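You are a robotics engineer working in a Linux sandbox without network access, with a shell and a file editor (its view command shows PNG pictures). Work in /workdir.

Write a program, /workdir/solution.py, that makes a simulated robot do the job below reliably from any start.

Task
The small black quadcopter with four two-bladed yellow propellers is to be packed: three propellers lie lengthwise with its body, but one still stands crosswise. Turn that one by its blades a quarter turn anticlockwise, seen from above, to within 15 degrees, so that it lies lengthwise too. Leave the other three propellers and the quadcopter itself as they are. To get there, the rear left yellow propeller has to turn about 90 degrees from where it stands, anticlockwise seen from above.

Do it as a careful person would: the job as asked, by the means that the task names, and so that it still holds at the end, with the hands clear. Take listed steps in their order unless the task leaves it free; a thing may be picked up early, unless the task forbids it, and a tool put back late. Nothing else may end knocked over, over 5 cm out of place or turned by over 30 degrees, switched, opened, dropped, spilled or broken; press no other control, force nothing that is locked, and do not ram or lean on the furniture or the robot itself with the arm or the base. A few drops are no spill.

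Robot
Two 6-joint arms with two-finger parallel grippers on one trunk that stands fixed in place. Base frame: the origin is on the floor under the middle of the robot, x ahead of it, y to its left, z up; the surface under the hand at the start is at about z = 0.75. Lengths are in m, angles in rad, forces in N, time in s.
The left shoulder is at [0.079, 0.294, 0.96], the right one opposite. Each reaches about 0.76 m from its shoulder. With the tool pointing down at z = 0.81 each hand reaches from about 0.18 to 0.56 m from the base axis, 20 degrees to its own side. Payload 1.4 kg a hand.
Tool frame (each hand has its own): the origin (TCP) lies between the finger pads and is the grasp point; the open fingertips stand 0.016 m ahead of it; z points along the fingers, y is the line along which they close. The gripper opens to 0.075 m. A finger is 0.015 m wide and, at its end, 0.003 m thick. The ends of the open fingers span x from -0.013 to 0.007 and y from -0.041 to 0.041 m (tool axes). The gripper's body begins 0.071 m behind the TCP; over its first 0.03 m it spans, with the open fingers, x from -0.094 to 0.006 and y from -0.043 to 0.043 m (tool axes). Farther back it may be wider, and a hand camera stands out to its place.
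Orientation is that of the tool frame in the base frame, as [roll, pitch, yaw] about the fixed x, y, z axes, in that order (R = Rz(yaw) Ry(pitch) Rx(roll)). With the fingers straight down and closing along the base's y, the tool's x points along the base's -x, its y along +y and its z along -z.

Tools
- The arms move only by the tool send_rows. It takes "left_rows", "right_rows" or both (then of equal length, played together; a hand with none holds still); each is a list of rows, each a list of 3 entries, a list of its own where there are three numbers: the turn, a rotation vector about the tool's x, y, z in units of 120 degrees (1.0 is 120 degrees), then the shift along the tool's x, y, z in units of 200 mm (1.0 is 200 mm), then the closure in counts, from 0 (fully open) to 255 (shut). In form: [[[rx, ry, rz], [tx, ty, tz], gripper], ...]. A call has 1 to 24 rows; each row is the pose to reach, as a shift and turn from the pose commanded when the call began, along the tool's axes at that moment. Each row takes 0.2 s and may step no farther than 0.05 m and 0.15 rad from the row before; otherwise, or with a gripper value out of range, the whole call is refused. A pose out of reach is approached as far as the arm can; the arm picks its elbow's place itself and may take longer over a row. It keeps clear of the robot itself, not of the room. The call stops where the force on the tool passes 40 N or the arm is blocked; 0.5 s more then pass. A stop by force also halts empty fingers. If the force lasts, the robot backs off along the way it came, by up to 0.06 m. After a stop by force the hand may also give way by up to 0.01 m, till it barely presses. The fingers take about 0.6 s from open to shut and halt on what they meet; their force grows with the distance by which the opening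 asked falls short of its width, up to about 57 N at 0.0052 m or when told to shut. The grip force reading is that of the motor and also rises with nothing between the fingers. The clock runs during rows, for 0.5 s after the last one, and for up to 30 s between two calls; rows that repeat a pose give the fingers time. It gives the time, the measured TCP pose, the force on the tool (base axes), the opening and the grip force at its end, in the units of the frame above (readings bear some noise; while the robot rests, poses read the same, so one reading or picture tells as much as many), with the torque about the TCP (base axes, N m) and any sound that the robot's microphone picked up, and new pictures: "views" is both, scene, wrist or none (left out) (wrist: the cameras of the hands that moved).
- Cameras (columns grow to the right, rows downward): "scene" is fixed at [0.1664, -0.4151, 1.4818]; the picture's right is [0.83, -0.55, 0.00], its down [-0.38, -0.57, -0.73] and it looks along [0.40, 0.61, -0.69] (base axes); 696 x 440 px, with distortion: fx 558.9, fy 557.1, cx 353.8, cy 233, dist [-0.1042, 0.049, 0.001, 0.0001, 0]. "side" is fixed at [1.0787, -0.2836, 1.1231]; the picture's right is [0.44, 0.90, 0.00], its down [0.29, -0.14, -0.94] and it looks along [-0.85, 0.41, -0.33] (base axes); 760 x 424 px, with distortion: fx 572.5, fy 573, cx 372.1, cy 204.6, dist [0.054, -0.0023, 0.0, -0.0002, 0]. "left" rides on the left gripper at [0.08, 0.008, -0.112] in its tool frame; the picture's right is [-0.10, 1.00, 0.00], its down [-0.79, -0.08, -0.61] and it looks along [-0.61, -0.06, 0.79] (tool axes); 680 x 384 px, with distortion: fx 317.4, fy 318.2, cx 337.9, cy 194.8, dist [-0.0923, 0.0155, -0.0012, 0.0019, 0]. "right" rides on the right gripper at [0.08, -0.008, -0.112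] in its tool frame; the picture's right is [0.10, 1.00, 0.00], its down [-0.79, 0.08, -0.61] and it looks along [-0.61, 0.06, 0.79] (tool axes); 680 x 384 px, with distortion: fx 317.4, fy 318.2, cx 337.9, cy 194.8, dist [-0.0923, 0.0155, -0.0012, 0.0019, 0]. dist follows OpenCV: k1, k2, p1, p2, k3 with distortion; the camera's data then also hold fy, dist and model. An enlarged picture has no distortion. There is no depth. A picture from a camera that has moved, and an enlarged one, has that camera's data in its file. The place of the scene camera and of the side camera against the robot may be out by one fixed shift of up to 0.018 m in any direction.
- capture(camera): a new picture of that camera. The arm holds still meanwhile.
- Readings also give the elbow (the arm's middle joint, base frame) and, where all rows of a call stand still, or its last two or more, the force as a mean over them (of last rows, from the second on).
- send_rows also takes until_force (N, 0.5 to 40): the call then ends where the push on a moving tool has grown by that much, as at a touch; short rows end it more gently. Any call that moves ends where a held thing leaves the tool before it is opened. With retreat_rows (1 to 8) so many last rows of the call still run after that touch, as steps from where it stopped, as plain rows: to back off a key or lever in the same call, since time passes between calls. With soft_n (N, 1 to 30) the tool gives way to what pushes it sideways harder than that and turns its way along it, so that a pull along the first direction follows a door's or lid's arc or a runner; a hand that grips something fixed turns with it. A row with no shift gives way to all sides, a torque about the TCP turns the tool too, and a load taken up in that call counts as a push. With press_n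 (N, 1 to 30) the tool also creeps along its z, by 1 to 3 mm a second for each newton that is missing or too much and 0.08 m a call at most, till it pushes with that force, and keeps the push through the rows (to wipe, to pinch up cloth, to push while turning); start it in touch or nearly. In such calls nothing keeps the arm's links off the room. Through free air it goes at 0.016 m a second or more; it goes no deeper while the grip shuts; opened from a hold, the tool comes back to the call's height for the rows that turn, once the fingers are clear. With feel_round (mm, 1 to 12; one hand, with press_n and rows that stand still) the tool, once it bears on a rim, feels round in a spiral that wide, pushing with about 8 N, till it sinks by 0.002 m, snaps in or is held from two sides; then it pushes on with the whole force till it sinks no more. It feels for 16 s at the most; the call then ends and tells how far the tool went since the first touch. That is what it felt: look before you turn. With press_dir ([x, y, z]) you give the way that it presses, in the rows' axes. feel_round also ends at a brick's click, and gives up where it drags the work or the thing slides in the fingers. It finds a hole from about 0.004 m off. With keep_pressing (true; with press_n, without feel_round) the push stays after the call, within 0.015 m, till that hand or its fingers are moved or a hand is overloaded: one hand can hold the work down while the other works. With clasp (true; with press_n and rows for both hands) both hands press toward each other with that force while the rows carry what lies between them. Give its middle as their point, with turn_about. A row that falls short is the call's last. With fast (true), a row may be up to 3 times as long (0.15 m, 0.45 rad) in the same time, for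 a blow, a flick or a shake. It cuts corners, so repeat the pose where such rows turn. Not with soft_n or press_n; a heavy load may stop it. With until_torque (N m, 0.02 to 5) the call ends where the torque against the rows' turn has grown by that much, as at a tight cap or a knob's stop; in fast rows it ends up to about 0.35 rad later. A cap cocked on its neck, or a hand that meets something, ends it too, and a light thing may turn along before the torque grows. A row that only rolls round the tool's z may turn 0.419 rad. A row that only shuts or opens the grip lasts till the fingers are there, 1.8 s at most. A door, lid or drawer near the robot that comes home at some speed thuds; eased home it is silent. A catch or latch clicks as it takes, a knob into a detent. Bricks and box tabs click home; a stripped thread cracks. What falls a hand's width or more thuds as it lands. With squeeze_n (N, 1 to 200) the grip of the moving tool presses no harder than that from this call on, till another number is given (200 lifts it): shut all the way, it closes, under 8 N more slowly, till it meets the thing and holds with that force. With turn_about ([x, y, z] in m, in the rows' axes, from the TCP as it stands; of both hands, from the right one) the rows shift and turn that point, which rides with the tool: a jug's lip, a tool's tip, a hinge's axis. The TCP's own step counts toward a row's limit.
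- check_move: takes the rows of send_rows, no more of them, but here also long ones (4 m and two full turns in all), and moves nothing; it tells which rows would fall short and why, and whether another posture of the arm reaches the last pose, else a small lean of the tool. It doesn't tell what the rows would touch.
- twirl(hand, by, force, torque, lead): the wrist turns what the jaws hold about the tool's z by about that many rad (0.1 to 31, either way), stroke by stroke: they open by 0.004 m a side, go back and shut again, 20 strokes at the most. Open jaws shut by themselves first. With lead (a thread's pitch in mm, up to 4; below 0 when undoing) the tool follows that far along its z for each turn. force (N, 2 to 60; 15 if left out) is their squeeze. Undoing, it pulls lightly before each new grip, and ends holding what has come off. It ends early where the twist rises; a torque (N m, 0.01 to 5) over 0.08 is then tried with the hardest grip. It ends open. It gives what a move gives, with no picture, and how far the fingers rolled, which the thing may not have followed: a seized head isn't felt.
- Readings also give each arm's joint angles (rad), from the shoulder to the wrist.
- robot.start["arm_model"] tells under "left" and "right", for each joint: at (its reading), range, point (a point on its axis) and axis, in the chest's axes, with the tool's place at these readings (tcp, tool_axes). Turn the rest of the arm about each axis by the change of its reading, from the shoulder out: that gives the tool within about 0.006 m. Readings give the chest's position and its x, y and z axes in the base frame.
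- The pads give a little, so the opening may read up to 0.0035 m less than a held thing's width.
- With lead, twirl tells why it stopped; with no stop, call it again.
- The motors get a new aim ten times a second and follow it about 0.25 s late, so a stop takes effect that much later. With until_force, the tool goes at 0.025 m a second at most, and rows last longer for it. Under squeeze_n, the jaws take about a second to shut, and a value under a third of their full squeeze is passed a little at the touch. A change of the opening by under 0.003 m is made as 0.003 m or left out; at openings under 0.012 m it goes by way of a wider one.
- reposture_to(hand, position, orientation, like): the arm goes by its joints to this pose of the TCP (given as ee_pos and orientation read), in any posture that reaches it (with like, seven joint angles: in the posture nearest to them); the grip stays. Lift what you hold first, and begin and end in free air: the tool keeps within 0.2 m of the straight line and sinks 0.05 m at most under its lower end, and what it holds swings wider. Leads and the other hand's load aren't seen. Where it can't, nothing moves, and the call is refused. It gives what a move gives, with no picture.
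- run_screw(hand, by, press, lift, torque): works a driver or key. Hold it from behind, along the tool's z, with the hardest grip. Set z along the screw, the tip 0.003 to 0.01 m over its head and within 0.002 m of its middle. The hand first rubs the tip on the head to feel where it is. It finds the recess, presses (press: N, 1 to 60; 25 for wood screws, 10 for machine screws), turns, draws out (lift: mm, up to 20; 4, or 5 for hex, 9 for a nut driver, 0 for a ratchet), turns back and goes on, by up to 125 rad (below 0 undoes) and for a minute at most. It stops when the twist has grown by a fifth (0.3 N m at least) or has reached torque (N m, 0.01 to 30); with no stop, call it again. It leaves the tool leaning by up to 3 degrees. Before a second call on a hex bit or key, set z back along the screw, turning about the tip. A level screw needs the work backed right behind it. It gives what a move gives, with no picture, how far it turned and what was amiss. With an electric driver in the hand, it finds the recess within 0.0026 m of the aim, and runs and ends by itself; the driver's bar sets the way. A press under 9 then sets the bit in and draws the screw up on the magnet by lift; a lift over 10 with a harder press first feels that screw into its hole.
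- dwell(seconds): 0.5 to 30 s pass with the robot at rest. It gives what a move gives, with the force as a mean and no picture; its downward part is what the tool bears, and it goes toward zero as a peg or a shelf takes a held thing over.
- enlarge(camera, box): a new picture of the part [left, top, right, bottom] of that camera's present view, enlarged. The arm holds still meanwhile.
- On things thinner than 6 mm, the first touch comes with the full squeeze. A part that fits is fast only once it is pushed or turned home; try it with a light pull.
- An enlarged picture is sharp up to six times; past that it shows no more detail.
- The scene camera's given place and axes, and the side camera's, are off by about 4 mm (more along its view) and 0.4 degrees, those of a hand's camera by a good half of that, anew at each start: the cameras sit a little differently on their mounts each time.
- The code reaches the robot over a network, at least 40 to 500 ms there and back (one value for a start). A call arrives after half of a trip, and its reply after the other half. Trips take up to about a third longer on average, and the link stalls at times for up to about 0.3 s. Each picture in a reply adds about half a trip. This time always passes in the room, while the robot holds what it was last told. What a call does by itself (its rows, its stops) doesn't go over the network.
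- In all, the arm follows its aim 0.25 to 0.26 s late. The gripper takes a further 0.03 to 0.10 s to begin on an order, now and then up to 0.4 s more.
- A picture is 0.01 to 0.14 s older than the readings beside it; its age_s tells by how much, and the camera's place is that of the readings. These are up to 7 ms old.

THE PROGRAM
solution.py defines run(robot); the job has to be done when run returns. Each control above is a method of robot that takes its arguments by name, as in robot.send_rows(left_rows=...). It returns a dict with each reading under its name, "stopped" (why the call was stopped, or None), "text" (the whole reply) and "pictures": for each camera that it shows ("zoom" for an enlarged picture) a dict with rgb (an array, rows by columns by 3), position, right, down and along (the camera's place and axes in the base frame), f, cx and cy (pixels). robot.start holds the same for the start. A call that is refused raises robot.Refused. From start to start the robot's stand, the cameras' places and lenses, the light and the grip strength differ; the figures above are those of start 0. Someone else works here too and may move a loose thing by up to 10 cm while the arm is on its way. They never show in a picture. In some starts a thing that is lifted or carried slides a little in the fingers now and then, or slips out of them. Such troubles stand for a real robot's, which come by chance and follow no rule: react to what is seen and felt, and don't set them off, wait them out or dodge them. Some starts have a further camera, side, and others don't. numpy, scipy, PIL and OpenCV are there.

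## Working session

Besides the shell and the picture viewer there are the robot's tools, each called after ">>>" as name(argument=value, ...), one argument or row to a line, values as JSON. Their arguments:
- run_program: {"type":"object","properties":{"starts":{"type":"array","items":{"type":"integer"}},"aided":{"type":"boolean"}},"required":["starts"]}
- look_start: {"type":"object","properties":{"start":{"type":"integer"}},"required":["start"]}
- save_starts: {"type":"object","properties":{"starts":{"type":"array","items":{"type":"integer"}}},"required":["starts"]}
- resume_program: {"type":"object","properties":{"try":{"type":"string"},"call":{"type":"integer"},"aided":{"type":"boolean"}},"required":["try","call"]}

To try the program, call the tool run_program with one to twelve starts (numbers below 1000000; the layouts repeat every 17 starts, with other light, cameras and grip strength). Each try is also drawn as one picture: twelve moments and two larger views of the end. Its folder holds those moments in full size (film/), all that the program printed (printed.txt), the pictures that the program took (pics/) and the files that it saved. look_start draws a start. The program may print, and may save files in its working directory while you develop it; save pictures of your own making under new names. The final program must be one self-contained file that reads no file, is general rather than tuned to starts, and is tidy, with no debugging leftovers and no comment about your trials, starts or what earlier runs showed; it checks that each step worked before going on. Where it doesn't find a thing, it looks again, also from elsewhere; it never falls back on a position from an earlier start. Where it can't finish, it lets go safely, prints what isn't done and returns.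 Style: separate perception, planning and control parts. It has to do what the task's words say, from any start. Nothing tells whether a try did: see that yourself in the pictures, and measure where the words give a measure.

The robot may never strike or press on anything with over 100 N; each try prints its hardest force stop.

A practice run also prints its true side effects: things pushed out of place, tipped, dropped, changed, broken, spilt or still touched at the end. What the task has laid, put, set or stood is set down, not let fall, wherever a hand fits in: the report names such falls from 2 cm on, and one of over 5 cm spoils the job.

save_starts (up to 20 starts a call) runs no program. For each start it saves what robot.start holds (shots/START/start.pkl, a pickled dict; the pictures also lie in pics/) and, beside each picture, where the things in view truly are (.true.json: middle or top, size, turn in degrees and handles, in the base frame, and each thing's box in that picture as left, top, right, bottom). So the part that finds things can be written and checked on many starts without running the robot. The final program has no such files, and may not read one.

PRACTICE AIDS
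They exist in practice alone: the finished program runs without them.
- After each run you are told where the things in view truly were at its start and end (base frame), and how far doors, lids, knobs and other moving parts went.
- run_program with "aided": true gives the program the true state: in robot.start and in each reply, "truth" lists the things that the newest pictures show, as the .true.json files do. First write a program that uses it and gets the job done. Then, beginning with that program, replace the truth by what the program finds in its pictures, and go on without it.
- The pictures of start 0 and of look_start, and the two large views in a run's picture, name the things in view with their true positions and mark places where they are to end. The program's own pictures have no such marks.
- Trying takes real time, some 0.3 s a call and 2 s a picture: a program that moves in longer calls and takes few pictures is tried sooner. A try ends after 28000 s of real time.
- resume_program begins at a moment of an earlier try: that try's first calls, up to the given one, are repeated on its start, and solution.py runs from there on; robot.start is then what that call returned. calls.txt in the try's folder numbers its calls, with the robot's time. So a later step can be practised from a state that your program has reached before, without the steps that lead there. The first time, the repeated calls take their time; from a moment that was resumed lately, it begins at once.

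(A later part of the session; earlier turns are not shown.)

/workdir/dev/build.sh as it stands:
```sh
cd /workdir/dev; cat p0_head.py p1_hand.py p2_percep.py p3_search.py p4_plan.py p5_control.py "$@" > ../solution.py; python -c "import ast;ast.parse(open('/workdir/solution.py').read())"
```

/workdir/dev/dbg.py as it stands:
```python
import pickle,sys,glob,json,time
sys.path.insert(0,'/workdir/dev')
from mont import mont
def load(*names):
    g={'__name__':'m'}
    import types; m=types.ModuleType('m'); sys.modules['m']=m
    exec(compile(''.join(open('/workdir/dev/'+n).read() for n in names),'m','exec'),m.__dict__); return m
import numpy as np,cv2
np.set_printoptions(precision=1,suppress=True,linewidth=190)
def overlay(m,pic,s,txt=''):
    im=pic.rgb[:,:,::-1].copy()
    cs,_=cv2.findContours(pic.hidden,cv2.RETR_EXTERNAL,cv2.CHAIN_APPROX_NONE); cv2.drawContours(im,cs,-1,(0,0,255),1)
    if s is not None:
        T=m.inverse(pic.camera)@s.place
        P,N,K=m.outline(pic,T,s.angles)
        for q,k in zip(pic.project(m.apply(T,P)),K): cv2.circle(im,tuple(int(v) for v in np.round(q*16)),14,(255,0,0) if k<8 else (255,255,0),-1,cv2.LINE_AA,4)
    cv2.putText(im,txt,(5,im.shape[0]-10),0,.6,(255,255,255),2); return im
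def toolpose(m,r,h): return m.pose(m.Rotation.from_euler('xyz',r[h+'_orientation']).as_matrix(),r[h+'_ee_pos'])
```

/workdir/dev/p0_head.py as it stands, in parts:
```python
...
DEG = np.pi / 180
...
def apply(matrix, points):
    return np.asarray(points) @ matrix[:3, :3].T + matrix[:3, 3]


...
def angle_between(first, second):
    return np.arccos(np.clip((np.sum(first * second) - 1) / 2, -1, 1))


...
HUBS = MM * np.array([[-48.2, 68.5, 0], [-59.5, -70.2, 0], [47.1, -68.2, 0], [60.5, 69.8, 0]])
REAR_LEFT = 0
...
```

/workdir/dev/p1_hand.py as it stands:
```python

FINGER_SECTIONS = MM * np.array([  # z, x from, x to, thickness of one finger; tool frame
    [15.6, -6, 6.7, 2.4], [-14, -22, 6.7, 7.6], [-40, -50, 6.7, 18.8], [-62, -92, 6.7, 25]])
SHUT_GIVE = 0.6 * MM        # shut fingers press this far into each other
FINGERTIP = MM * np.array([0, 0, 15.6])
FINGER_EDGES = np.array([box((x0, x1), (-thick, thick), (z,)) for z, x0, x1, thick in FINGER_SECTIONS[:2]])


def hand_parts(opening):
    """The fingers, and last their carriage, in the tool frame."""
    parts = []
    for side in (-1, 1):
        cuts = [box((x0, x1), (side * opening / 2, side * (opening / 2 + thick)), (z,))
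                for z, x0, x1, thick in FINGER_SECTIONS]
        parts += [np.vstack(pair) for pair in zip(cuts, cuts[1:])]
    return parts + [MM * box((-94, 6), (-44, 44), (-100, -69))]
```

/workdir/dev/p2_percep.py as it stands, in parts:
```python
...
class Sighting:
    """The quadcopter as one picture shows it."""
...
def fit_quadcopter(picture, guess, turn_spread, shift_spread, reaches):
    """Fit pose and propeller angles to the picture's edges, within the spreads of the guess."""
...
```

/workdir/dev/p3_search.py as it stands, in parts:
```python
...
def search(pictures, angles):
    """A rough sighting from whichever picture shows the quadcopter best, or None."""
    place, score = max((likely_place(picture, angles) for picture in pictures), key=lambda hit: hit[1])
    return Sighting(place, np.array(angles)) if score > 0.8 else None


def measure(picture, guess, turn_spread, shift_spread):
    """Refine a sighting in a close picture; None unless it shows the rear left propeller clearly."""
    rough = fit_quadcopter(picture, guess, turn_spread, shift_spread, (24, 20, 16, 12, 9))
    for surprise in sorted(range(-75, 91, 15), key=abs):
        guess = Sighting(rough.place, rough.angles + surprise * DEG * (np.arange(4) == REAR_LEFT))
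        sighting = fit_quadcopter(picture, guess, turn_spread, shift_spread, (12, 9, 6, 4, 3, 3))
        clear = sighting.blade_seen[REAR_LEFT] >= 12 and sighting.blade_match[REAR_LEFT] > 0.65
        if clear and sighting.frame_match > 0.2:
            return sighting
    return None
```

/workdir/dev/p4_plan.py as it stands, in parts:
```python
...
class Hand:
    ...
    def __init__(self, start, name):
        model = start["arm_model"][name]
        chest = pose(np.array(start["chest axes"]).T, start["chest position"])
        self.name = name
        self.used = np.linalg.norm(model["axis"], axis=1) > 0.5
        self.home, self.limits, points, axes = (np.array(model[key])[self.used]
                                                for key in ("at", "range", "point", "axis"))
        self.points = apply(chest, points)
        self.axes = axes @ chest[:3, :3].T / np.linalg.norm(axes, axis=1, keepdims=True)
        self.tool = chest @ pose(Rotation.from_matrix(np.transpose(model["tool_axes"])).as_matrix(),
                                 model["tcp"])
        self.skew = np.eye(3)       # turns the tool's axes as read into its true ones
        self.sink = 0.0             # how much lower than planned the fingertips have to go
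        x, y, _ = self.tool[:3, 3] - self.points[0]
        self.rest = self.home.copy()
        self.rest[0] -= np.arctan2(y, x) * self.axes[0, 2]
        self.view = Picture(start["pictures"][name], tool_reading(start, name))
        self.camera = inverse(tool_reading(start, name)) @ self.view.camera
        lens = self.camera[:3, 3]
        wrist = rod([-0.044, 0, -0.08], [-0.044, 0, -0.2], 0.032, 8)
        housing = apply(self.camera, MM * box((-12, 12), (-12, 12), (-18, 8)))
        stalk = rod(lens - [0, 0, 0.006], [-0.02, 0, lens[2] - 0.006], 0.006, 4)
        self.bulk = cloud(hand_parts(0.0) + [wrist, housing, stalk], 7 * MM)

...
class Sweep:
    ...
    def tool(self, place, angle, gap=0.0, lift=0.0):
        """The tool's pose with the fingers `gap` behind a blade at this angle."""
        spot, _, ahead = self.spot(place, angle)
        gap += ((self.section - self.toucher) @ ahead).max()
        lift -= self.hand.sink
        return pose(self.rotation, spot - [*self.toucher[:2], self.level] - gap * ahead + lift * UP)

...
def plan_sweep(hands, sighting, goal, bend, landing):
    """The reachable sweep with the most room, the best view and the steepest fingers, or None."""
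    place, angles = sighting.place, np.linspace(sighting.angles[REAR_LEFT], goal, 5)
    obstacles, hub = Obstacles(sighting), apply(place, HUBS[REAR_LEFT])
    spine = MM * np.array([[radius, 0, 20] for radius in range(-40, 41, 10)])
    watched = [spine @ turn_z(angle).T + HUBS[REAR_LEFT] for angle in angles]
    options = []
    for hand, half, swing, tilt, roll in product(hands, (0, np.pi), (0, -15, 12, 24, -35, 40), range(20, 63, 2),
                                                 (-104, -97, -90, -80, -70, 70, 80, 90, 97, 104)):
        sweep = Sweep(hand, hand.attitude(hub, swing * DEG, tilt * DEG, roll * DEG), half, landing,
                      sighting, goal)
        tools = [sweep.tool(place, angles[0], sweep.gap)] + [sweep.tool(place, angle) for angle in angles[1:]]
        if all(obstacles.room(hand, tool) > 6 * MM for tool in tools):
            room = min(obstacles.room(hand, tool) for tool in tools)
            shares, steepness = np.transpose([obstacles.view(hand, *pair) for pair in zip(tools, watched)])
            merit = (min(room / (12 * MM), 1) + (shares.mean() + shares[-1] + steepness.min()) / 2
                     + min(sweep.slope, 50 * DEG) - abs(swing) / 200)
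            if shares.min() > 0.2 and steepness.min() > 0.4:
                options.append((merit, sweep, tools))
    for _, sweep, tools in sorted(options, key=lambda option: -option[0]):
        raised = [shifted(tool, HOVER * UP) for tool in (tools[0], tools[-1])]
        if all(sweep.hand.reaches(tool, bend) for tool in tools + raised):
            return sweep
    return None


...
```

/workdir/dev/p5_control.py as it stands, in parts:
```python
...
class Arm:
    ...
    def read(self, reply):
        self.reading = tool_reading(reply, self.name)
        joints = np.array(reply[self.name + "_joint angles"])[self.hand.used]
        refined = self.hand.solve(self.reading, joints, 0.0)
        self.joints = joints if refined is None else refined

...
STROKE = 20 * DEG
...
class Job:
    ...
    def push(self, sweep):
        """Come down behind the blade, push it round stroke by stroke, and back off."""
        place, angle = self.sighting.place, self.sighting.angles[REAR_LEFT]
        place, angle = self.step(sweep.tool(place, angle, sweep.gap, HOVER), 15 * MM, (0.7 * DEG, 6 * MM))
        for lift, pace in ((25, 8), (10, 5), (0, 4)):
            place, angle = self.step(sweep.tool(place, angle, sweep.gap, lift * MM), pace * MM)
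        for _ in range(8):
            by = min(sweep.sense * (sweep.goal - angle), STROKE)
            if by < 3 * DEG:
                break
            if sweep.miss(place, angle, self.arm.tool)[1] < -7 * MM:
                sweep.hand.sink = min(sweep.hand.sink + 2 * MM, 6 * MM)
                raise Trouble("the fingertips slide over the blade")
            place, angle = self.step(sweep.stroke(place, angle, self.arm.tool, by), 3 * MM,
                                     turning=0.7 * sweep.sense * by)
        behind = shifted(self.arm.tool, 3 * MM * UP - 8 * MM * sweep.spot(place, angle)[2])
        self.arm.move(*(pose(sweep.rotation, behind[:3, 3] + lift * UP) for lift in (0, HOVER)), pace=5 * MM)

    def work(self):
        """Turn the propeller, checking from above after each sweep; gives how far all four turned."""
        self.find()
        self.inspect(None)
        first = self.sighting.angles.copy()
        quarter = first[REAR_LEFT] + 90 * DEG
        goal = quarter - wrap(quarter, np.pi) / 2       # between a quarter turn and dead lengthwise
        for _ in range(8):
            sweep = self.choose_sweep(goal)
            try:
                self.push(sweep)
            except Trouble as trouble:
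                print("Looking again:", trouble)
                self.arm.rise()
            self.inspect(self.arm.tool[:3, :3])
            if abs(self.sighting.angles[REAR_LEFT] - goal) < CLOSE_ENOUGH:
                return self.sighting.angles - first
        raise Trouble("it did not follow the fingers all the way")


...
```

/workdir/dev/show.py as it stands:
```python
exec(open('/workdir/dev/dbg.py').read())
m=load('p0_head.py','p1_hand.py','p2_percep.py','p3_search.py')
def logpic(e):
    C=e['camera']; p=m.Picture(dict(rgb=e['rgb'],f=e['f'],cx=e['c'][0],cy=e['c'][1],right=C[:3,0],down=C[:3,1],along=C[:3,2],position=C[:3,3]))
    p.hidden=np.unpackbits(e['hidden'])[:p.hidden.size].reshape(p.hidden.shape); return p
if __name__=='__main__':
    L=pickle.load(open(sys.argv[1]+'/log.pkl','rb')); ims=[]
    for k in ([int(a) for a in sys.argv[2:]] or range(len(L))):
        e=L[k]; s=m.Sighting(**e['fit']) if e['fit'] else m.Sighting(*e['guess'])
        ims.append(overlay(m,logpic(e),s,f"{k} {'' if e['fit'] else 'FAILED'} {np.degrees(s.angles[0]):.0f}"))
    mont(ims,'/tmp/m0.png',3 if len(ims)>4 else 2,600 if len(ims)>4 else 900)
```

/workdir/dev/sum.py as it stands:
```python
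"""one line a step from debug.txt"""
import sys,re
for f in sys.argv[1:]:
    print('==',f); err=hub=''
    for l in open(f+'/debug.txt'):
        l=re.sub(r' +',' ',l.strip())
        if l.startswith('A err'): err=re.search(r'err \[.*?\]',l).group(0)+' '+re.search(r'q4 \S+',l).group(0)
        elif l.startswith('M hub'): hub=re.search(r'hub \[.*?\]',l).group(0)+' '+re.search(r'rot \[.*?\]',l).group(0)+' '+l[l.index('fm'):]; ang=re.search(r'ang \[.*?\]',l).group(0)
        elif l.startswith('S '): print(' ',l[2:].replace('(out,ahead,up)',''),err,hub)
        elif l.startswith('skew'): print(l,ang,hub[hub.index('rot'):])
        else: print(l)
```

>>> run_program(
  starts=[23,26,5,4],
)

```text
start 23: the program ran to its end; ended at 97 s after 40 calls; force stops 0; side effects: none; picture: runs/011_start23/film.png
truly, at the start (base frame, m): rear left yellow propeller middle [0.694, 0.043, 0.767], turned to 0.0 degrees (shut 0.0, open 360.0); sponge middle [0.29, -0.262, 0.766]; rear right yellow propeller middle [0.587, -0.048, 0.767], turned to 31.0 degrees (shut 0.0, open 360.0); cleaning dish middle [0.184, -0.368, 0.763], turned 135.0 degrees; front right yellow propeller middle [0.664, -0.122, 0.767], turned to 357.0 degrees (shut 0.0, open 360.0); small quadcopter middle [0.668, -0.03, 0.78], turned 135.0 degrees; front right bare motor middle [0.55, -0.386, 0.771], turned to -0.0 degrees (shut 0.0, open 360.0)
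truly, at the end (base frame, m): rear left yellow propeller middle [0.693, 0.043, 0.767], turned to 94.2 degrees (shut 0.0, open 360.0); sponge middle [0.29, -0.262, 0.766]; front right bare motor middle [0.55, -0.386, 0.771], turned to -0.0 degrees (shut 0.0, open 360.0); cleaning dish middle [0.184, -0.368, 0.763], turned 135.0 degrees; front left bare motor middle [0.475, -0.534, 0.771], turned to 0.0 degrees (shut 0.0, open 360.0); bare quadcopter middle [0.585, -0.497, 0.78], turned 153.0 degrees; rear right yellow propeller middle [0.587, -0.048, 0.767], turned to 31.0 degrees (shut 0.0, open 360.0); front right yellow propeller middle [0.664, -0.122, 0.767], turned to 357.0 degrees (shut 0.0, open 360.0); rear right bare motor middle [0.684, -0.454, 0.771], turned to -0.0 degrees (shut 0.0, open 360.0); second head strap link middle [0.717, -0.319, 0.762], turned to -0.0 degrees (shut -60.0, open 60.0); first head strap link middle [0.725, -0.348, 0.762], turned to -0.0 degrees (shut -60.0, open 60.0); third head strap link middle [0.729, -0.289, 0.762], turned to -0.0 degrees (shut -60.0, open 60.0); pliers middle [0.101, -0.496, 0.758], turned -145.0 degrees; spiral cable wrap middle [0.747, -0.325, 0.756], turned 67.0 degrees; rear left bare motor middle [0.608, -0.602, 0.771], turned to 0.0 degrees (shut 0.0, open 360.0); fourth head strap link middle [0.762, -0.286, 0.762], turned to -0.0 degrees (shut -60.0, open 60.0)
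truly, parts that move: rear left yellow propeller turns from 0 (shut) to 360 (open) degrees: 0 at the start, 0 to 94.2 on the way, 94.2 at the end; rear right yellow propeller turns from 0 (shut) to 360 (open) degrees: 31 at the start, 31 to 31 on the way, 31 at the end; front right yellow propeller turns from 0 (shut) to 360 (open) degrees: 357 at the start, 357 to 357 on the way, 357 at the end; front right bare motor turns from 0 (shut) to 360 (open) degrees: -0 at the start, -0 to -0 on the way, -0 at the end; front left bare motor turns from 0 (shut) to 360 (open) degrees: 0 at the start, 0 to 0 on the way, 0 at the end; rear right bare motor turns from 0 (shut) to 360 (open) degrees: -0 at the start, -0 to -0 on the way, -0 at the end; second head strap link turns from -60 (shut) to 60 (open) degrees: -0 at the start, -0 to -0 on the way, -0 at the end; first head strap link turns from -60 (shut) to 60 (open) degrees: -0 at the start, -0 to -0 on the way, -0 at the end
The rear left propeller lies lengthwise; it has turned by 95 degrees.

start 26: the program ran to its end; ended at 102 s after 40 calls; force stops 0; side effects: none; picture: runs/011_start26/film.png
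truly, at the start (base frame, m): rear left yellow propeller middle [0.694, 0.043, 0.767], turned to 0.0 degrees (shut 0.0, open 360.0); sponge middle [0.29, -0.262, 0.766]; rear right yellow propeller middle [0.587, -0.048, 0.767], turned to 31.0 degrees (shut 0.0, open 360.0); cleaning dish middle [0.184, -0.368, 0.763], turned 135.0 degrees; front right yellow propeller middle [0.664, -0.122, 0.767], turned to 357.0 degrees (shut 0.0, open 360.0); front right bare motor middle [0.55, -0.386, 0.771], turned to -0.0 degrees (shut 0.0, open 360.0); small quadcopter middle [0.668, -0.03, 0.78], turned 135.0 degrees
truly, at the end (base frame, m): rear left yellow propeller middle [0.693, 0.043, 0.767], turned to 89.4 degrees (shut 0.0, open 360.0); sponge middle [0.29, -0.262, 0.766]; front right bare motor middle [0.55, -0.386, 0.771], turned to -0.0 degrees (shut 0.0, open 360.0); cleaning dish middle [0.184, -0.368, 0.763], turned 135.0 degrees; front left bare motor middle [0.475, -0.534, 0.771], turned to 0.0 degrees (shut 0.0, open 360.0); bare quadcopter middle [0.585, -0.497, 0.78], turned 153.0 degrees; pliers middle [0.101, -0.496, 0.758], turned -145.0 degrees; rear right yellow propeller middle [0.587, -0.049, 0.767], turned to 31.0 degrees (shut 0.0, open 360.0); front right yellow propeller middle [0.664, -0.122, 0.767], turned to 357.0 degrees (shut 0.0, open 360.0); rear right bare motor middle [0.684, -0.454, 0.771], turned to -0.0 degrees (shut 0.0, open 360.0); second head strap link middle [0.717, -0.319, 0.762], turned to -0.0 degrees (shut -60.0, open 60.0); toothbrush middle [0.035, -0.431, 0.758], turned -130.0 degrees; first head strap link middle [0.725, -0.348, 0.762], turned to -0.0 degrees (shut -60.0, open 60.0); third head strap link middle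 [0.729, -0.289, 0.762], turned to -0.0 degrees (shut -60.0, open 60.0); rear left bare motor middle [0.608, -0.602, 0.771], turned to 0.0 degrees (shut 0.0, open 360.0); spiral cable wrap middle [0.747, -0.325, 0.756], turned 67.0 degrees
truly, parts that move: rear left yellow propeller turns from 0 (shut) to 360 (open) degrees: 0 at the start, 0 to 89.4 on the way, 89.4 at the end; rear right yellow propeller turns from 0 (shut) to 360 (open) degrees: 31 at the start, 31 to 31 on the way, 31 at the end; front right yellow propeller turns from 0 (shut) to 360 (open) degrees: 357 at the start, 357 to 357 on the way, 357 at the end; front right bare motor turns from 0 (shut) to 360 (open) degrees: -0 at the start, -0 to -0 on the way, -0 at the end; front left bare motor turns from 0 (shut) to 360 (open) degrees: 0 at the start, 0 to 0 on the way, 0 at the end; rear right bare motor turns from 0 (shut) to 360 (open) degrees: -0 at the start, -0 to -0 on the way, -0 at the end; second head strap link turns from -60 (shut) to 60 (open) degrees: -0 at the start, -0 to -0 on the way, -0 at the end; first head strap link turns from -60 (shut) to 60 (open) degrees: -0 at the start, -0 to -0 on the way, -0 at the end
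The rear left propeller lies lengthwise; it has turned by 90 degrees.

start 5: the program ran to its end; ended at 81 s after 38 calls; force stops 0; side effects: none; picture: runs/011_start5/film.png
truly, at the start (base frame, m): rear left yellow propeller middle [0.659, 0.007, 0.767], turned to 0.0 degrees (shut 0.0, open 360.0); sponge middle [0.255, -0.297, 0.766]; rear right yellow propeller middle [0.552, -0.084, 0.767], turned to 31.0 degrees (shut 0.0, open 360.0); cleaning dish middle [0.148, -0.403, 0.763], turned 135.0 degrees; front right yellow propeller middle [0.629, -0.157, 0.767], turned to 357.0 degrees (shut 0.0, open 360.0); front right bare motor middle [0.515, -0.421, 0.771], turned to -0.0 degrees (shut 0.0, open 360.0); small quadcopter middle [0.632, -0.065, 0.78], turned 135.0 degrees
truly, at the end (base frame, m): rear left yellow propeller middle [0.658, 0.008, 0.767], turned to 88.4 degrees (shut 0.0, open 360.0); sponge middle [0.255, -0.297, 0.766]; front right bare motor middle [0.515, -0.421, 0.771], turned to -0.0 degrees (shut 0.0, open 360.0); cleaning dish middle [0.148, -0.403, 0.763], turned 135.0 degrees; front left bare motor middle [0.439, -0.57, 0.771], turned to 0.0 degrees (shut 0.0, open 360.0); rear right yellow propeller middle [0.552, -0.084, 0.767], turned to 31.0 degrees (shut 0.0, open 360.0); bare quadcopter middle [0.55, -0.533, 0.78], turned 153.0 degrees; front right yellow propeller middle [0.629, -0.157, 0.767], turned to 357.0 degrees (shut 0.0, open 360.0); second head strap link middle [0.682, -0.354, 0.762], turned to -0.0 degrees (shut -60.0, open 60.0); pliers middle [0.066, -0.532, 0.758], turned -145.0 degrees; third head strap link middle [0.693, -0.325, 0.762], turned to -0.0 degrees (shut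 -60.0, open 60.0); rear right bare motor middle [0.648, -0.489, 0.771], turned to -0.0 degrees (shut 0.0, open 360.0); first head strap link middle [0.689, -0.384, 0.762], turned to -0.0 degrees (shut -60.0, open 60.0); small quadcopter middle [0.632, -0.065, 0.78], turned 135.0 degrees; spiral cable wrap middle [0.712, -0.361, 0.756], turned 67.0 degrees; fourth head strap link middle [0.727, -0.321, 0.762], turned to -0.0 degrees (shut -60.0, open 60.0)
truly, parts that move: rear left yellow propeller turns from 0 (shut) to 360 (open) degrees: 0 at the start, 0 to 88.4 on the way, 88.4 at the end; rear right yellow propeller turns from 0 (shut) to 360 (open) degrees: 31 at the start, 31 to 31 on the way, 31 at the end; front right yellow propeller turns from 0 (shut) to 360 (open) degrees: 357 at the start, 357 to 357 on the way, 357 at the end; front right bare motor turns from 0 (shut) to 360 (open) degrees: -0 at the start, -0 to -0 on the way, -0 at the end; front left bare motor turns from 0 (shut) to 360 (open) degrees: 0 at the start, 0 to 0 on the way, 0 at the end; second head strap link turns from -60 (shut) to 60 (open) degrees: -0 at the start, -0 to -0 on the way, -0 at the end; third head strap link turns from -60 (shut) to 60 (open) degrees: -0 at the start, -0 to -0 on the way, -0 at the end; rear right bare motor turns from 0 (shut) to 360 (open) degrees: -0 at the start, -0 to -0 on the way, -0 at the end
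The rear left propeller lies lengthwise; it has turned by 89 degrees.

start 4: the program ran to its end; ended at 174 s after 76 calls; force stops 0; side effects: none; picture: runs/011_start4/film.png
truly, at the start (base frame, m): rear left yellow propeller middle [0.623, 0.043, 0.767], turned to 0.0 degrees (shut 0.0, open 360.0); sponge middle [0.219, -0.262, 0.766]; rear right yellow propeller middle [0.516, -0.048, 0.767], turned to 31.0 degrees (shut 0.0, open 360.0); front right yellow propeller middle [0.593, -0.122, 0.767], turned to 357.0 degrees (shut 0.0, open 360.0); small quadcopter middle [0.597, -0.03, 0.78], turned 135.0 degrees; front right bare motor middle [0.479, -0.386, 0.771], turned to -0.0 degrees (shut 0.0, open 360.0); cleaning dish middle [0.113, -0.368, 0.763], turned 135.0 degrees; third head strap link middle [0.658, -0.289, 0.762], turned to -0.0 degrees (shut -60.0, open 60.0); front left yellow propeller middle [0.7, -0.034, 0.767], turned to 335.0 degrees (shut 0.0, open 360.0); second head strap link middle [0.646, -0.319, 0.762], turned to -0.0 degrees (shut -60.0, open 60.0)
truly, at the end (base frame, m): rear left yellow propeller middle [0.623, 0.043, 0.767], turned to 46.1 degrees (shut 0.0, open 360.0); front right bare motor middle [0.479, -0.386, 0.771], turned to -0.0 degrees (shut 0.0, open 360.0); sponge middle [0.219, -0.262, 0.766]; bare quadcopter middle [0.515, -0.497, 0.78], turned 153.0 degrees; front left bare motor middle [0.404, -0.534, 0.771], turned to 0.0 degrees (shut 0.0, open 360.0); second head strap link middle [0.646, -0.319, 0.762], turned to -0.0 degrees (shut -60.0, open 60.0); rear right bare motor middle [0.613, -0.454, 0.771], turned to -0.0 degrees (shut 0.0, open 360.0); front right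 yellow propeller middle [0.593, -0.122, 0.767], turned to 357.0 degrees (shut 0.0, open 360.0); third head strap link middle [0.658, -0.289, 0.762], turned to -0.0 degrees (shut -60.0, open 60.0); first head strap link middle [0.654, -0.348, 0.762], turned to -0.0 degrees (shut -60.0, open 60.0); rear right yellow propeller middle [0.516, -0.048, 0.767], turned to 31.0 degrees (shut 0.0, open 360.0); cleaning dish middle [0.113, -0.368, 0.763], turned 135.0 degrees; spiral cable wrap middle [0.677, -0.325, 0.756], turned 67.0 degrees; fourth head strap link middle [0.691, -0.286, 0.762], turned to -0.0 degrees (shut -60.0, open 60.0); rear left bare motor middle [0.538, -0.602, 0.771], turned to 0.0 degrees (shut 0.0, open 360.0); fifth head strap link middle [0.721, -0.306, 0.762], turned to -0.0 degrees (shut -60.0, open 60.0)
truly, parts that move: rear left yellow propeller turns from 0 (shut) to 360 (open) degrees: 0 at the start, 0 to 46.1 on the way, 46.1 at the end; rear right yellow propeller turns from 0 (shut) to 360 (open) degrees: 31 at the start, 31 to 31 on the way, 31 at the end; front right yellow propeller turns from 0 (shut) to 360 (open) degrees: 357 at the start, 357 to 357 on the way, 357 at the end; front right bare motor turns from 0 (shut) to 360 (open) degrees: -0 at the start, -0 to -0 on the way, -0 at the end; third head strap link turns from -60 (shut) to 60 (open) degrees: -0 at the start, -0 to -0 on the way, -0 at the end; front left yellow propeller turns from 0 (shut) to 360 (open) degrees: 335 at the start, 335 to 335 on the way, 335 at the end; second head strap link turns from -60 (shut) to 60 (open) degrees: -0 at the start, -0 to -0 on the way, -0 at the end; front left bare motor turns from 0 (shut) to 360 (open) degrees: 0 at the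 start, 0 to 0 on the way, 0 at the end
Looking again: the propeller is not where it was expected
Looking again: the propeller is not where it was expected
Looking again: the propeller is not where it was expected
Looking again: the propeller is not where it was expected
Looking again: the propeller is not where it was expected
Looking again: the propeller is not where it was expected
Looking again: the propeller is not where it was expected
Not done: the rear left propeller is not seen to lie lengthwise: it did not follow the fingers all the way
```

```bash
cd /workdir; python dev/sum.py runs/011_start4 | head -32; python dev/sum.py runs/011_start23; python dev/show.py runs/011_start4 8 9 10 11 12 13
```

```text
== runs/011_start4
PLAN left [-24.8 32. -70. 0. ] to 180 0.2 [16. 6.] slope 50
skew [-1.1 1.7 0. ] hub [622. 34. 754.] ang [92. -1. -1. 1.] rot [ 1.1 -1.7 -2.1] fm 0.55/191 bm 0.87/20
PLAN left [-25.3 38. -80. 0. ] to 137 0.7 [13. 9.] slope 42
  ang 92.7 miss [ -0.5 15.5 -50.1] err [0.4 2.8 0.7] q4 0.84 hub [618. 41. 754.] rot [ 0.4 0.1 -2.4] fm 0.51/23 bm 0.87/46
  ang 92.8 miss [ -0.9 8.6 -23.1] err [ 1. 1.2 -1.9] q4 0.94 hub [619. 41. 754.] rot [ 0.4 0. -2.3] fm 0.53/23 bm 0.87/54
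  ang 92.9 miss [-0.7 8.8 -8.2] err [-0.8 -1.7 -2.4] q4 0.93 hub [617. 39. 754.] rot [ 0.3 -0. -2.3] fm 0.50/27 bm 0.89/58
  ang 93.3 miss [-0.1 8.1 -0.3] err [-0.2 0.9 -0.1] q4 0.95 hub [618. 38. 753.] rot [ 0.3 -0. -2.3] fm 0.47/28 bm 0.91/51
  ang 100.5 miss [3. 2.5 1.9] err [ 0.2 0.2 -1.5] q4 1.06 hub [619. 41. 754.] rot [ 0.1 -0.1 -2.2] fm 0.37/25 bm 0.92/35
  ang 119.4 miss [2.4 1.6 0.9] err [ 0.1 -1.4 -1. ] q4 1.14 hub [619. 40. 754.] rot [ 0.1 -0. -2.2] fm 0.27/17 bm 0.94/32
  ang 138.8 miss [1.2 2.9 1.6] err [-0.1 -0.1 -1.1] q4 1.22 hub [619. 40. 754.] rot [ 0.2 0.1 -2.4] fm 0.31/25 bm 0.97/65
skew [-1.2 1.7 -0. ] hub [622. 34. 755.] ang [139. -1. -1. 2.] rot [ 0.1 0. -2. ] fm 0.56/180 bm 0.96/43
PLAN left [ -25.4 26. -104. 0. ] to 181 0.7 [13. 9.] slope 57
  ang 138.4 miss [ 4.1 12.6 -51.8] err [0.3 1.5 2.6] q4 0.82 hub [618. 39. 756.] rot [ 0.1 0.1 -1.9] fm 0.31/15 bm 0.96/48
  ang 138.3 miss [ 1.8 8.2 -27.2] err [-0.2 -1.1 2.5] q4 0.93 hub [618. 40. 756.] rot [ 0.2 0.2 -1.9] fm 0.25/13 bm 0.95/52
M none
skew [-1.2 1.7 -0. ] hub [622. 34. 755.] ang [139. -1. -1. 2.] rot [ 0. 0. -2.] fm 0.55/180 bm 0.96/43
PLAN left [ -25.3 26. -104. 0. ] to 181 0.7 [13. 9.] slope 57
  ang 138.7 miss [ 7.2 12.9 -52.3] err [ 0.5 -1.5 2. ] q4 0.82 hub [618. 39. 755.] rot [ 0. 0.2 -2.1] fm 0.45/28 bm 0.90/46
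M none
skew [-1.3 1.6 -0. ] hub [622. 33. 755.] ang [139. -1. -1. 2.] rot [ 0. 0. -1.9] fm 0.54/173 bm 0.96/43
PLAN left [ -25.4 26. -104. 0. ] to 181 0.7 [13. 9.] slope 57
  ang 138.3 miss [ 4.1 12.6 -50.6] err [0.1 1.7 1.1] q4 0.84 hub [618. 40. 755.] rot [ 0.1 0.1 -1.9] fm 0.36/18 bm 0.96/48
M none
skew [-1.2 1.7 -0. ] hub [622. 34. 755.] ang [139. -1. -1. 1.] rot [-0. -0.1 -2. ] fm 0.55/178 bm 0.93/42
PLAN left [ -25.4 26. -104. 0. ] to 181 0.7 [13. 9.] slope 57
  ang 138.6 miss [ 6.2 12.5 -51. ] err [ 0.3 -0.3 1.3] q4 0.83 hub [618. 40. 755.] rot [ 0.1 0.2 -2.1] fm 0.41/25 bm 0.90/47
M none
skew [-1.2 1.7 -0. ] hub [622. 34. 755.] ang [139. -1. -1. 2.] rot [-0. 0. -2.] fm 0.56/176 bm 0.96/43
PLAN left [ -25.4 26. -104. 0. ] to 181 0.7 [13. 9.] slope 57
  ang 138.4 miss [ 6. 14.3 -53.7] err [ 2.4 -0.1 3.7] q4 0.81 hub [618. 40. 755.] rot [ 0.1 0.2 -1.9] fm 0.42/23 bm 0.94/47
  ang 138.4 miss [ 0.9 6.6 -21.3] err [-1.8 -0.7 -3.3] q4 0.96 hub [619. 40. 755.] rot [ 0.2 0.2 -1.9] fm 0.31/17 bm 0.89/51
== runs/011_start23
PLAN left [-20.9 50. -90. 0. ] to 180 0.2 [16. 6.] slope 26
skew [-4.6 0.2 0. ] hub [701. 35. 740.] ang [93. -2. -0. 1.] rot [ 4.6 -0.2 1.1] fm 0.57/137 bm 0.95/21
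PLAN none (0.7,)
PLAN none (0.7,)
PLAN none (0.65,)
PLAN left [-10.5 52. -80. 0. ] to 137 0.6 [17.5 3. ] slope 29
  ang 93.3 miss [ -0.5 0.5 -43.8] err [ 0.2 2.3 -3.7] q4 0.63 hub [703. 35. 743.] rot [0.2 0.1 1.1] fm 0.54/19 bm 0.86/51
  ang 93.2 miss [ -0.5 2.7 -30.6] err [ 0.2 -2.9 5.6] q4 0.60 hub [703. 31. 742.] rot [0.3 0. 1. ] fm 0.50/19 bm 0.85/55
  ang 93.7 miss [ 0.2 2.9 -12.9] err [1. 0.4 2.5] q4 0.58 hub [704. 32. 742.] rot [0.1 0.3 0.7] fm 0.44/47 bm 0.92/59
  ang 94.0 miss [ 0.6 1.3 -0.1] err [-1.5 0.7 -0.5] q4 0.57 hub [704. 32. 742.] rot [0.1 0.9 0.6] fm 0.37/69 bm 0.87/26
  ang 103.5 miss [1.7 2. 0.7] err [0.7 0.2 0.1] q4 0.77 hub [702. 35. 743.] rot [-0.2 1.2 1.1] fm 0.36/84 bm 0.90/28
  ang 123.5 miss [ 3.4 1.3 -0.2] err [-0.6 -1.5 -0.8] q4 0.91 hub [703. 36. 742.] rot [-0.2 0.7 1.2] fm 0.50/50 bm 0.89/41
  ang 133.0 miss [ 2.5 -0.7 0.3] err [ 0.2 -1.5 0.1] q4 0.99 hub [702. 36. 742.] rot [-0.4 0.6 1.2] fm 0.61/54 bm 0.93/41
  ang 140.5 miss [1.9 0.5 0.5] err [-1.5 -0.7 -0.7] q4 1.02 hub [702. 36. 742.] rot [-0.2 0.7 1.5] fm 0.58/40 bm 0.86/31
skew [-4.8 0.3 0. ] hub [699. 34. 742.] ang [141. -2. -0. 1.] rot [ 0.2 -0.1 0.9] fm 0.54/142 bm 0.95/42
PLAN left [ -22.6 46. -104. 0. ] to 181 0.7 [13. 9.] slope 37
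  ang 140.5 miss [ 0.5 4.6 -54. ] err [-0.8 -0.9 2.6] q4 0.77 hub [702. 35. 740.] rot [0.5 0.7 1.2] fm 0.52/30 bm 0.90/52
  ang 140.3 miss [ 1.3 10.9 -25.9] err [ 1.3 -0.5 4.2] q4 0.72 hub [700. 36. 743.] rot [0.7 0.9 1.2] fm 0.33/17 bm 0.96/65
  ang 140.6 miss [-1.8 8.9 -6. ] err [-0.8 0.5 -4.3] q4 0.75 hub [700. 35. 743.] rot [0.7 1.1 1.1] fm 0.33/18 bm 0.94/65
  ang 140.8 miss [-1.5 9.9 -3.6] err [ 0.8 -1. 3.2] q4 0.73 hub [700. 33. 742.] rot [0.8 1.3 1. ] fm 0.29/16 bm 0.94/63
  ang 143.6 miss [-1.6 -0.4 -0.5] err [-0.5 1.8 -2. ] q4 0.88 hub [700. 33. 742.] rot [0.8 1.4 0.7] fm 0.45/37 bm 0.93/43
  ang 160.6 miss [-1.6 -0. -0.8] err [1. 2.1 0. ] q4 0.99 hub [700. 33. 741.] rot [0.9 1.2 0.5] fm 0.61/60 bm 0.94/46
  ang 186.8 miss [0.7 2.5 3.2] err [-1.6 -0.5 -2.1] q4 1.07 hub [699. 33. 742.] rot [0.8 1.2 0.7] fm 0.65/80 bm 0.93/50
skew [-5. 0.1 -0. ] hub [700. 35. 742.] ang [188. -2. -1. 2.] rot [0.2 0.2 1.1] fm 0.59/152 bm 0.93/43
```

View /tmp/m0.png

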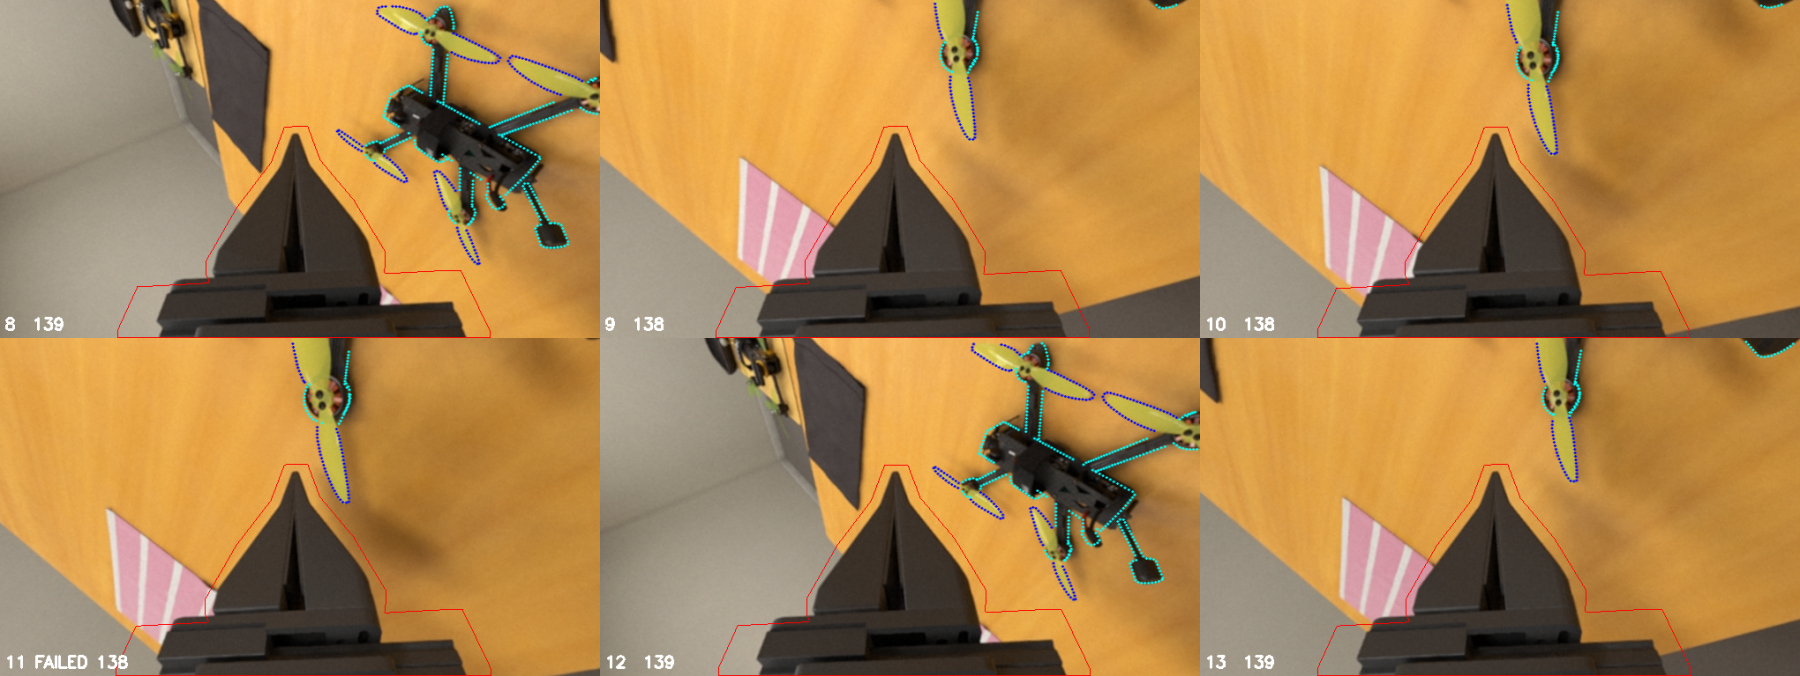

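```bash
cd /workdir; cat > /tmp/f.py <<'E'
__name__='x'
exec(open('/workdir/dev/show.py').read())
for d in sys.argv[1:]:
  L=pickle.load(open(d+'/log.pkl','rb'))
  for k,e in enumerate(L):
    if e['fit']: continue
    p=logpic(e); g=m.Sighting(*e['guess'])
    r=m.fit_quadcopter(p,g,*e['args'],(24,20,16,12,9)); s=m.fit_quadcopter(p,r,*e['args'],(12,9,6,4,3,3))
    print(d,k,'fm %.2f/%d bm %.2f/%d'%(s.frame_match,s.frame_seen,s.blade_match[0],s.blade_seen[0]),np.degrees(s.angles),s.blade_seen,(m.apply(s.place,m.HUBS[0])-m.apply(g.place,m.HUBS[0]))*1000)
E
python /tmp/f.py runs/011_start*; python dev/sum.py runs/011_start26 runs/011_start5 | cut -c1-130
```

```text
runs/011_start4 11 fm 0.17/8 bm 1.00/60 [138.   -1.   -0.5   1.6] (60, 0, 0, 0) [-1.4 -0.2  1.8]
runs/011_start4 14 fm 0.15/7 bm 0.98/56 [138.2  -0.9  -0.7   1.6] (56, 0, 0, 0) [-1.   0.7  3.5]
runs/011_start4 17 fm 0.16/7 bm 0.98/56 [137.9  -0.8  -0.6   1.6] (56, 0, 0, 0) [-1.   0.4  2.2]
runs/011_start4 20 fm 0.15/7 bm 0.98/56 [138.1  -0.9  -0.5   1.5] (56, 0, 0, 0) [-1.4  0.7  3.1]
runs/011_start4 24 fm 0.14/7 bm 0.98/61 [138.1  -0.9  -0.7   1.5] (61, 0, 0, 0) [-1.4  0.1  2.3]
runs/011_start4 28 fm 0.17/8 bm 0.97/60 [138.2  -0.9  -0.6   1.5] (60, 0, 0, 0) [-0.8  0.3  1.3]
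runs/011_start4 31 fm 0.17/8 bm 0.98/56 [138.1  -0.9  -0.6   1.5] (56, 0, 0, 0) [-1.2  0.7  2.9]
== runs/011_start26
PLAN left [ -8.3 46. -90. 0. ] to 180 0.2 [16. 6.] slope 30
skew [1.8 3.4 0. ] hub [693. 36. 764.] ang [92. -2. 0. 1.] rot [-1.8 -3.4 0.4] fm 0.51/125 bm 1.00/18
PLAN none (0.7,)
PLAN none (0.7,)
PLAN left [-22.6 54. -90. 0. ] to 137 0.65 [16. 6.] slope 23
  ang 92.8 miss [ 2.3 7.2 -50.8] err [-0.3 0.5 0.9] q4 0.83 hub [694. 40. 764.] rot [ 0.5 0.1 -0. ] fm 0.56/24 bm 0.85/60
  ang 92.7 miss [ 0.4 4.7 -22.2] err [-0.9 -0.3 -2.9] q4 0.82 hub [694. 39. 763.] rot [ 0.5 0. -0. ] fm 0.51/24 bm 0.86/64
  ang 92.8 miss [ -1.8 5.5 -10.7] err [1. 1.3 0.6] q4 0.79 hub [694. 39. 763.] rot [ 0.6 0. -0. ] fm 0.44/22 bm 0.87/62
  ang 92.9 miss [-2.3 5.2 -0.6] err [-0.3 -1.3 1. ] q4 0.78 hub [693. 35. 764.] rot [ 0.6 -0. -0. ] fm 0.38/19 bm 0.92/54
  ang 100.6 miss [1. 4.3 1.1] err [1.7 1.3 0.7] q4 0.92 hub [692. 38. 765.] rot [ 0.8 -0.4 0.4] fm 0.45/49 bm 0.90/38
  ang 112.7 miss [2.6 3.3 0.8] err [ 0.2 -0.8 -1.2] q4 1.02 hub [693. 39. 765.] rot [ 0.9 -0.8 0.2] fm 0.58/61 bm 0.89/31
  ang 132.9 miss [2.7 3.3 0.9] err [-0.4 -0.8 -1. ] q4 1.13 hub [692. 39. 764.] rot [ 1.1 -0.7 0.2] fm 0.58/56 bm 0.89/42
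  ang 138.3 miss [2.2 3.7 1.3] err [-0.8 -1.1 -1. ] q4 1.15 hub [692. 39. 765.] rot [ 1.4 -0.6 0.1] fm 0.56/50 bm 0.87/41
skew [1.9 3.5 0. ] hub [689. 33. 768.] ang [137. -2. -0. 2.] rot [-0.1 -0.1 0.5] fm 0.54/150 bm 0.96/43
PLAN left [ -23. 42. -104. 0.] to 181 0.7 [13. 9.] slope 40
  ang 134.9 miss [ 3.8 7.4 -49.5] err [0.9 0.9 2.1] q4 0.87 hub [689. 39. 770.] rot [0.4 0.7 0.4] fm 0.28/17 bm 0.97/56
  ang 134.5 miss [ -0.5 8.1 -25.7] err [-0.4 0.1 -0.7] q4 0.88 hub [689. 39. 769.] rot [0.3 0.9 0.4] fm 0.29/14 bm 0.98/59
  ang 134.5 miss [ -1.1 10.2 -11.8] err [0.6 0.4 2.1] q4 0.88 hub [688. 38. 769.] rot [0.3 1. 0.4] fm 0.33/15 bm 0.95/61
  ang 135.0 miss [-0.6 5.5 -7.3] err [-0.5 -2.1 0.8] q4 0.89 hub [691. 35. 763.] rot [0.3 1.3 0.3] fm 0.42/27 bm 0.90/54
  ang 143.8 miss [-0.3 -0.6 -1. ] err [-0.1 0.2 -2.9] q4 1.00 hub [691. 35. 764.] rot [0.6 1.1 0.3] fm 0.45/45 bm 0.96/54
  ang 167.4 miss [0.2 2.3 2.2] err [-0.4 0.9 -1.6] q4 1.11 hub [690. 36. 764.] rot [1. 0.8 0.7] fm 0.57/62 bm 0.94/63
  ang 181.0 miss [0.4 1.6 1.8] err [-0.5 0. -2.1] q4 1.17 hub [690. 36. 764.] rot [1.2 0.5 0.9] fm 0.60/74 bm 0.92/57
skew [ 1.7 3.5 -0. ] hub [688. 33. 769.] ang [182. -1. -1. 1.] rot [0.2 0. 0.6] fm 0.55/167 bm 0.97/57
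== runs/011_start5
PLAN left [-26.9 42. -80. 0. ] to 180 0.2 [16. 6.] slope 39
skew [2.4 1.2 0. ] hub [656. 4. 760.] ang [92. -2. -0. -1.] rot [-2.5 -1.2 2.3] fm 0.60/166 bm 0.95/19
PLAN left [-26.4 50. -90. 0. ] to 137 0.7 [13. 9.] slope 27
  ang 92.5 miss [ -1. 5.9 -52. ] err [2.6 1.2 2.2] q4 0.83 hub [661. 3. 761.] rot [0.3 0. 1.8] fm 0.54/22 bm 0.87/55
  ang 92.5 miss [ -2.9 8.5 -26.8] err [ 0.3 -1.4 1.3] q4 0.79 hub [659. -1. 760.] rot [ 0.4 -0.1 1.8] fm 0.50/24 bm 0.83/60
  ang 92.7 miss [ 1.1 9.3 -10.5] err [-0.2 -1. 0. ] q4 0.79 hub [660. -1. 759.] rot [ 0.3 -0.2 1.8] fm 0.53/28 bm 0.88/60
  ang 92.8 miss [ 1.8 10.3 -4.1] err [-0.2 -2.1 3.9] q4 0.78 hub [660. -1. 759.] rot [ 0.2 -0.3 1.8] fm 0.44/27 bm 0.92/58
  ang 98.9 miss [3.4 6. 2.9] err [-0.4 0.9 -2.7] q4 0.91 hub [660. 3. 761.] rot [ 0.3 -0.2 1.8] fm 0.29/21 bm 0.87/33
  ang 115.5 miss [4.8 5.3 2.8] err [-1. -0.2 -2.9] q4 1.02 hub [660. 3. 761.] rot [ 0.3 -0.3 1.8] fm 0.27/18 bm 0.86/24
  ang 138.8 miss [5.3 4.5 2.4] err [-1.2 0.6 -2.3] q4 1.14 hub [660. 4. 761.] rot [ 0.5 -0.3 1.6] fm 0.47/38 bm 0.90/44
skew [ 2.3 1.6 -0. ] hub [655. 1. 761.] ang [137. -2. -0. 1.] rot [ 0.2 -0.4 2. ] fm 0.59/154 bm 0.93/41
PLAN left [ -26.6 36. -104. 0. ] to 181 0.7 [13. 9.] slope 48
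  ang 136.1 miss [ 1.9 4.2 -50.7] err [0.9 1.7 3.1] q4 0.83 hub [659. 6. 764.] rot [0.2 0.5 1.8] fm 0.33/12 bm 0.98/51
  ang 135.9 miss [ -0.5 10. -28. ] err [ 0.6 -0.3 3.5] q4 0.81 hub [658. 5. 764.] rot [0.2 0.6 1.7] fm 0.34/13 bm 0.96/55
  ang 135.8 miss [-2.5 9.5 -8.6] err [-0.3 1.7 -1.3] q4 0.84 hub [657. 4. 764.] rot [0.2 0.8 1.8] fm 0.33/14 bm 0.97/60
  ang 135.7 miss [-2.1 10.2 -2.4] err [ 0.5 -0.6 1.3] q4 0.84 hub [657. 2. 763.] rot [0.1 0.9 1.8] fm 0.30/13 bm 0.95/58
  ang 147.4 miss [0.3 1.6 1.3] err [-1.4 -0.3 -3.9] q4 0.96 hub [659. 1. 761.] rot [0.1 1.1 1.6] fm 0.43/26 bm 0.96/48
  ang 171.9 miss [2.2 3.3 3.3] err [-1.5 -0.6 -2.8] q4 1.07 hub [658. 2. 761.] rot [0.8 1.3 2.3] fm 0.61/51 bm 0.90/66
  ang 180.3 miss [0.6 3.3 2.3] err [-0.4 0.8 -1.8] q4 1.12 hub [657. 3. 761.] rot [0.9 1.4 2.6] fm 0.66/60 bm 0.91/64
skew [ 2.1 1.5 -0. ] hub [655. 2. 762.] ang [181. -2. -0. 1.] rot [0.1 0.1 2.1] fm 0.58/152 bm 0.96/45
```

```bash
cd /workdir; python - <<'E'
p='dev/p3_search.py'; s=open(p).read()
s=s.replace("""        clear = sighting.blade_seen[REAR_LEFT] >= 12 and sighting.blade_match[REAR_LEFT] > 0.65
        if clear and sighting.frame_match > 0.2:
""","""        needed = 12 if sighting.frame_match > 0.2 else 24
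        if sighting.blade_seen[REAR_LEFT] >= needed and sighting.blade_match[REAR_LEFT] > 0.65:
""")
open(p,'w').write(s)
p='dev/p4_plan.py'; s=open(p).read()
s=s.replace("""        x, y, _ = self.tool[:3, 3] - self.points[0]
        self.rest""","""        self.shunned = []           # attitudes in which a sweep has gone wrong
        x, y, _ = self.tool[:3, 3] - self.points[0]
        self.rest""")
s=s.replace("""            if shares.min() > 0.2""","""            merit -= 0.2 * sum(angle_between(sweep.rotation, other) < 12 * DEG for other in hand.shunned)
            if shares.min() > 0.2""")
open(p,'w').write(s)
p='dev/p5_control.py'; s=open(p).read()
s=s.replace("""                print("Looking again:", trouble)
""","""                print("Looking again:", trouble)
                sweep.hand.shunned.append(sweep.rotation)
""")
s=s.replace("""            by = min(sweep.sense * (sweep.goal - angle), STROKE)
            if by < 3 * DEG:
                break
""","""            rest = sweep.sense * (sweep.goal - angle)
            if rest < 3 * DEG:
                break
            by = min(rest, rest / 2 + 4 * DEG, STROKE)
""")
s=s.replace("for _ in range(8):\n            rest","for _ in range(10):\n            rest")
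open(p,'w').write(s)
E
sh dev/build.sh p9_debug.py
cat > dev/res.py <<'E'
"""brief result lines for run folders"""
import sys,re
for f in sys.argv[1:]:
    L=[re.sub(r' +',' ',l.strip()) for l in open(f+'/debug.txt')]
    sk=[l for l in L if l.startswith('skew')]
    q=[float(re.search(r'q4 (\S+)',l).group(1)) for l in L if l.startswith('A err')]
    fails=sum(l.startswith('M none') for l in L)
    print(f[5:],sk[0] if sk else '','minq %.2f'%min(q),'Mnone',fails)
    line=''
    for l in L:
        if l.startswith('PLAN') and 'none' not in l and ' 0.2 [' not in l:
            if line: print(line)
            line='   '+l[5:]+' |'
        elif l.startswith('S '):
            v=[float(x) for x in re.search(r'\) \[(.*?)\]',l).group(1).split()]
            if v[2]>-8 or len(line.split('|')[1])>0: line+=' %s(%.0f,%.0f,%.0f)'%(l.split()[2].split('.')[0],*v)
    print(line)
E
```

```text
(no output)
```

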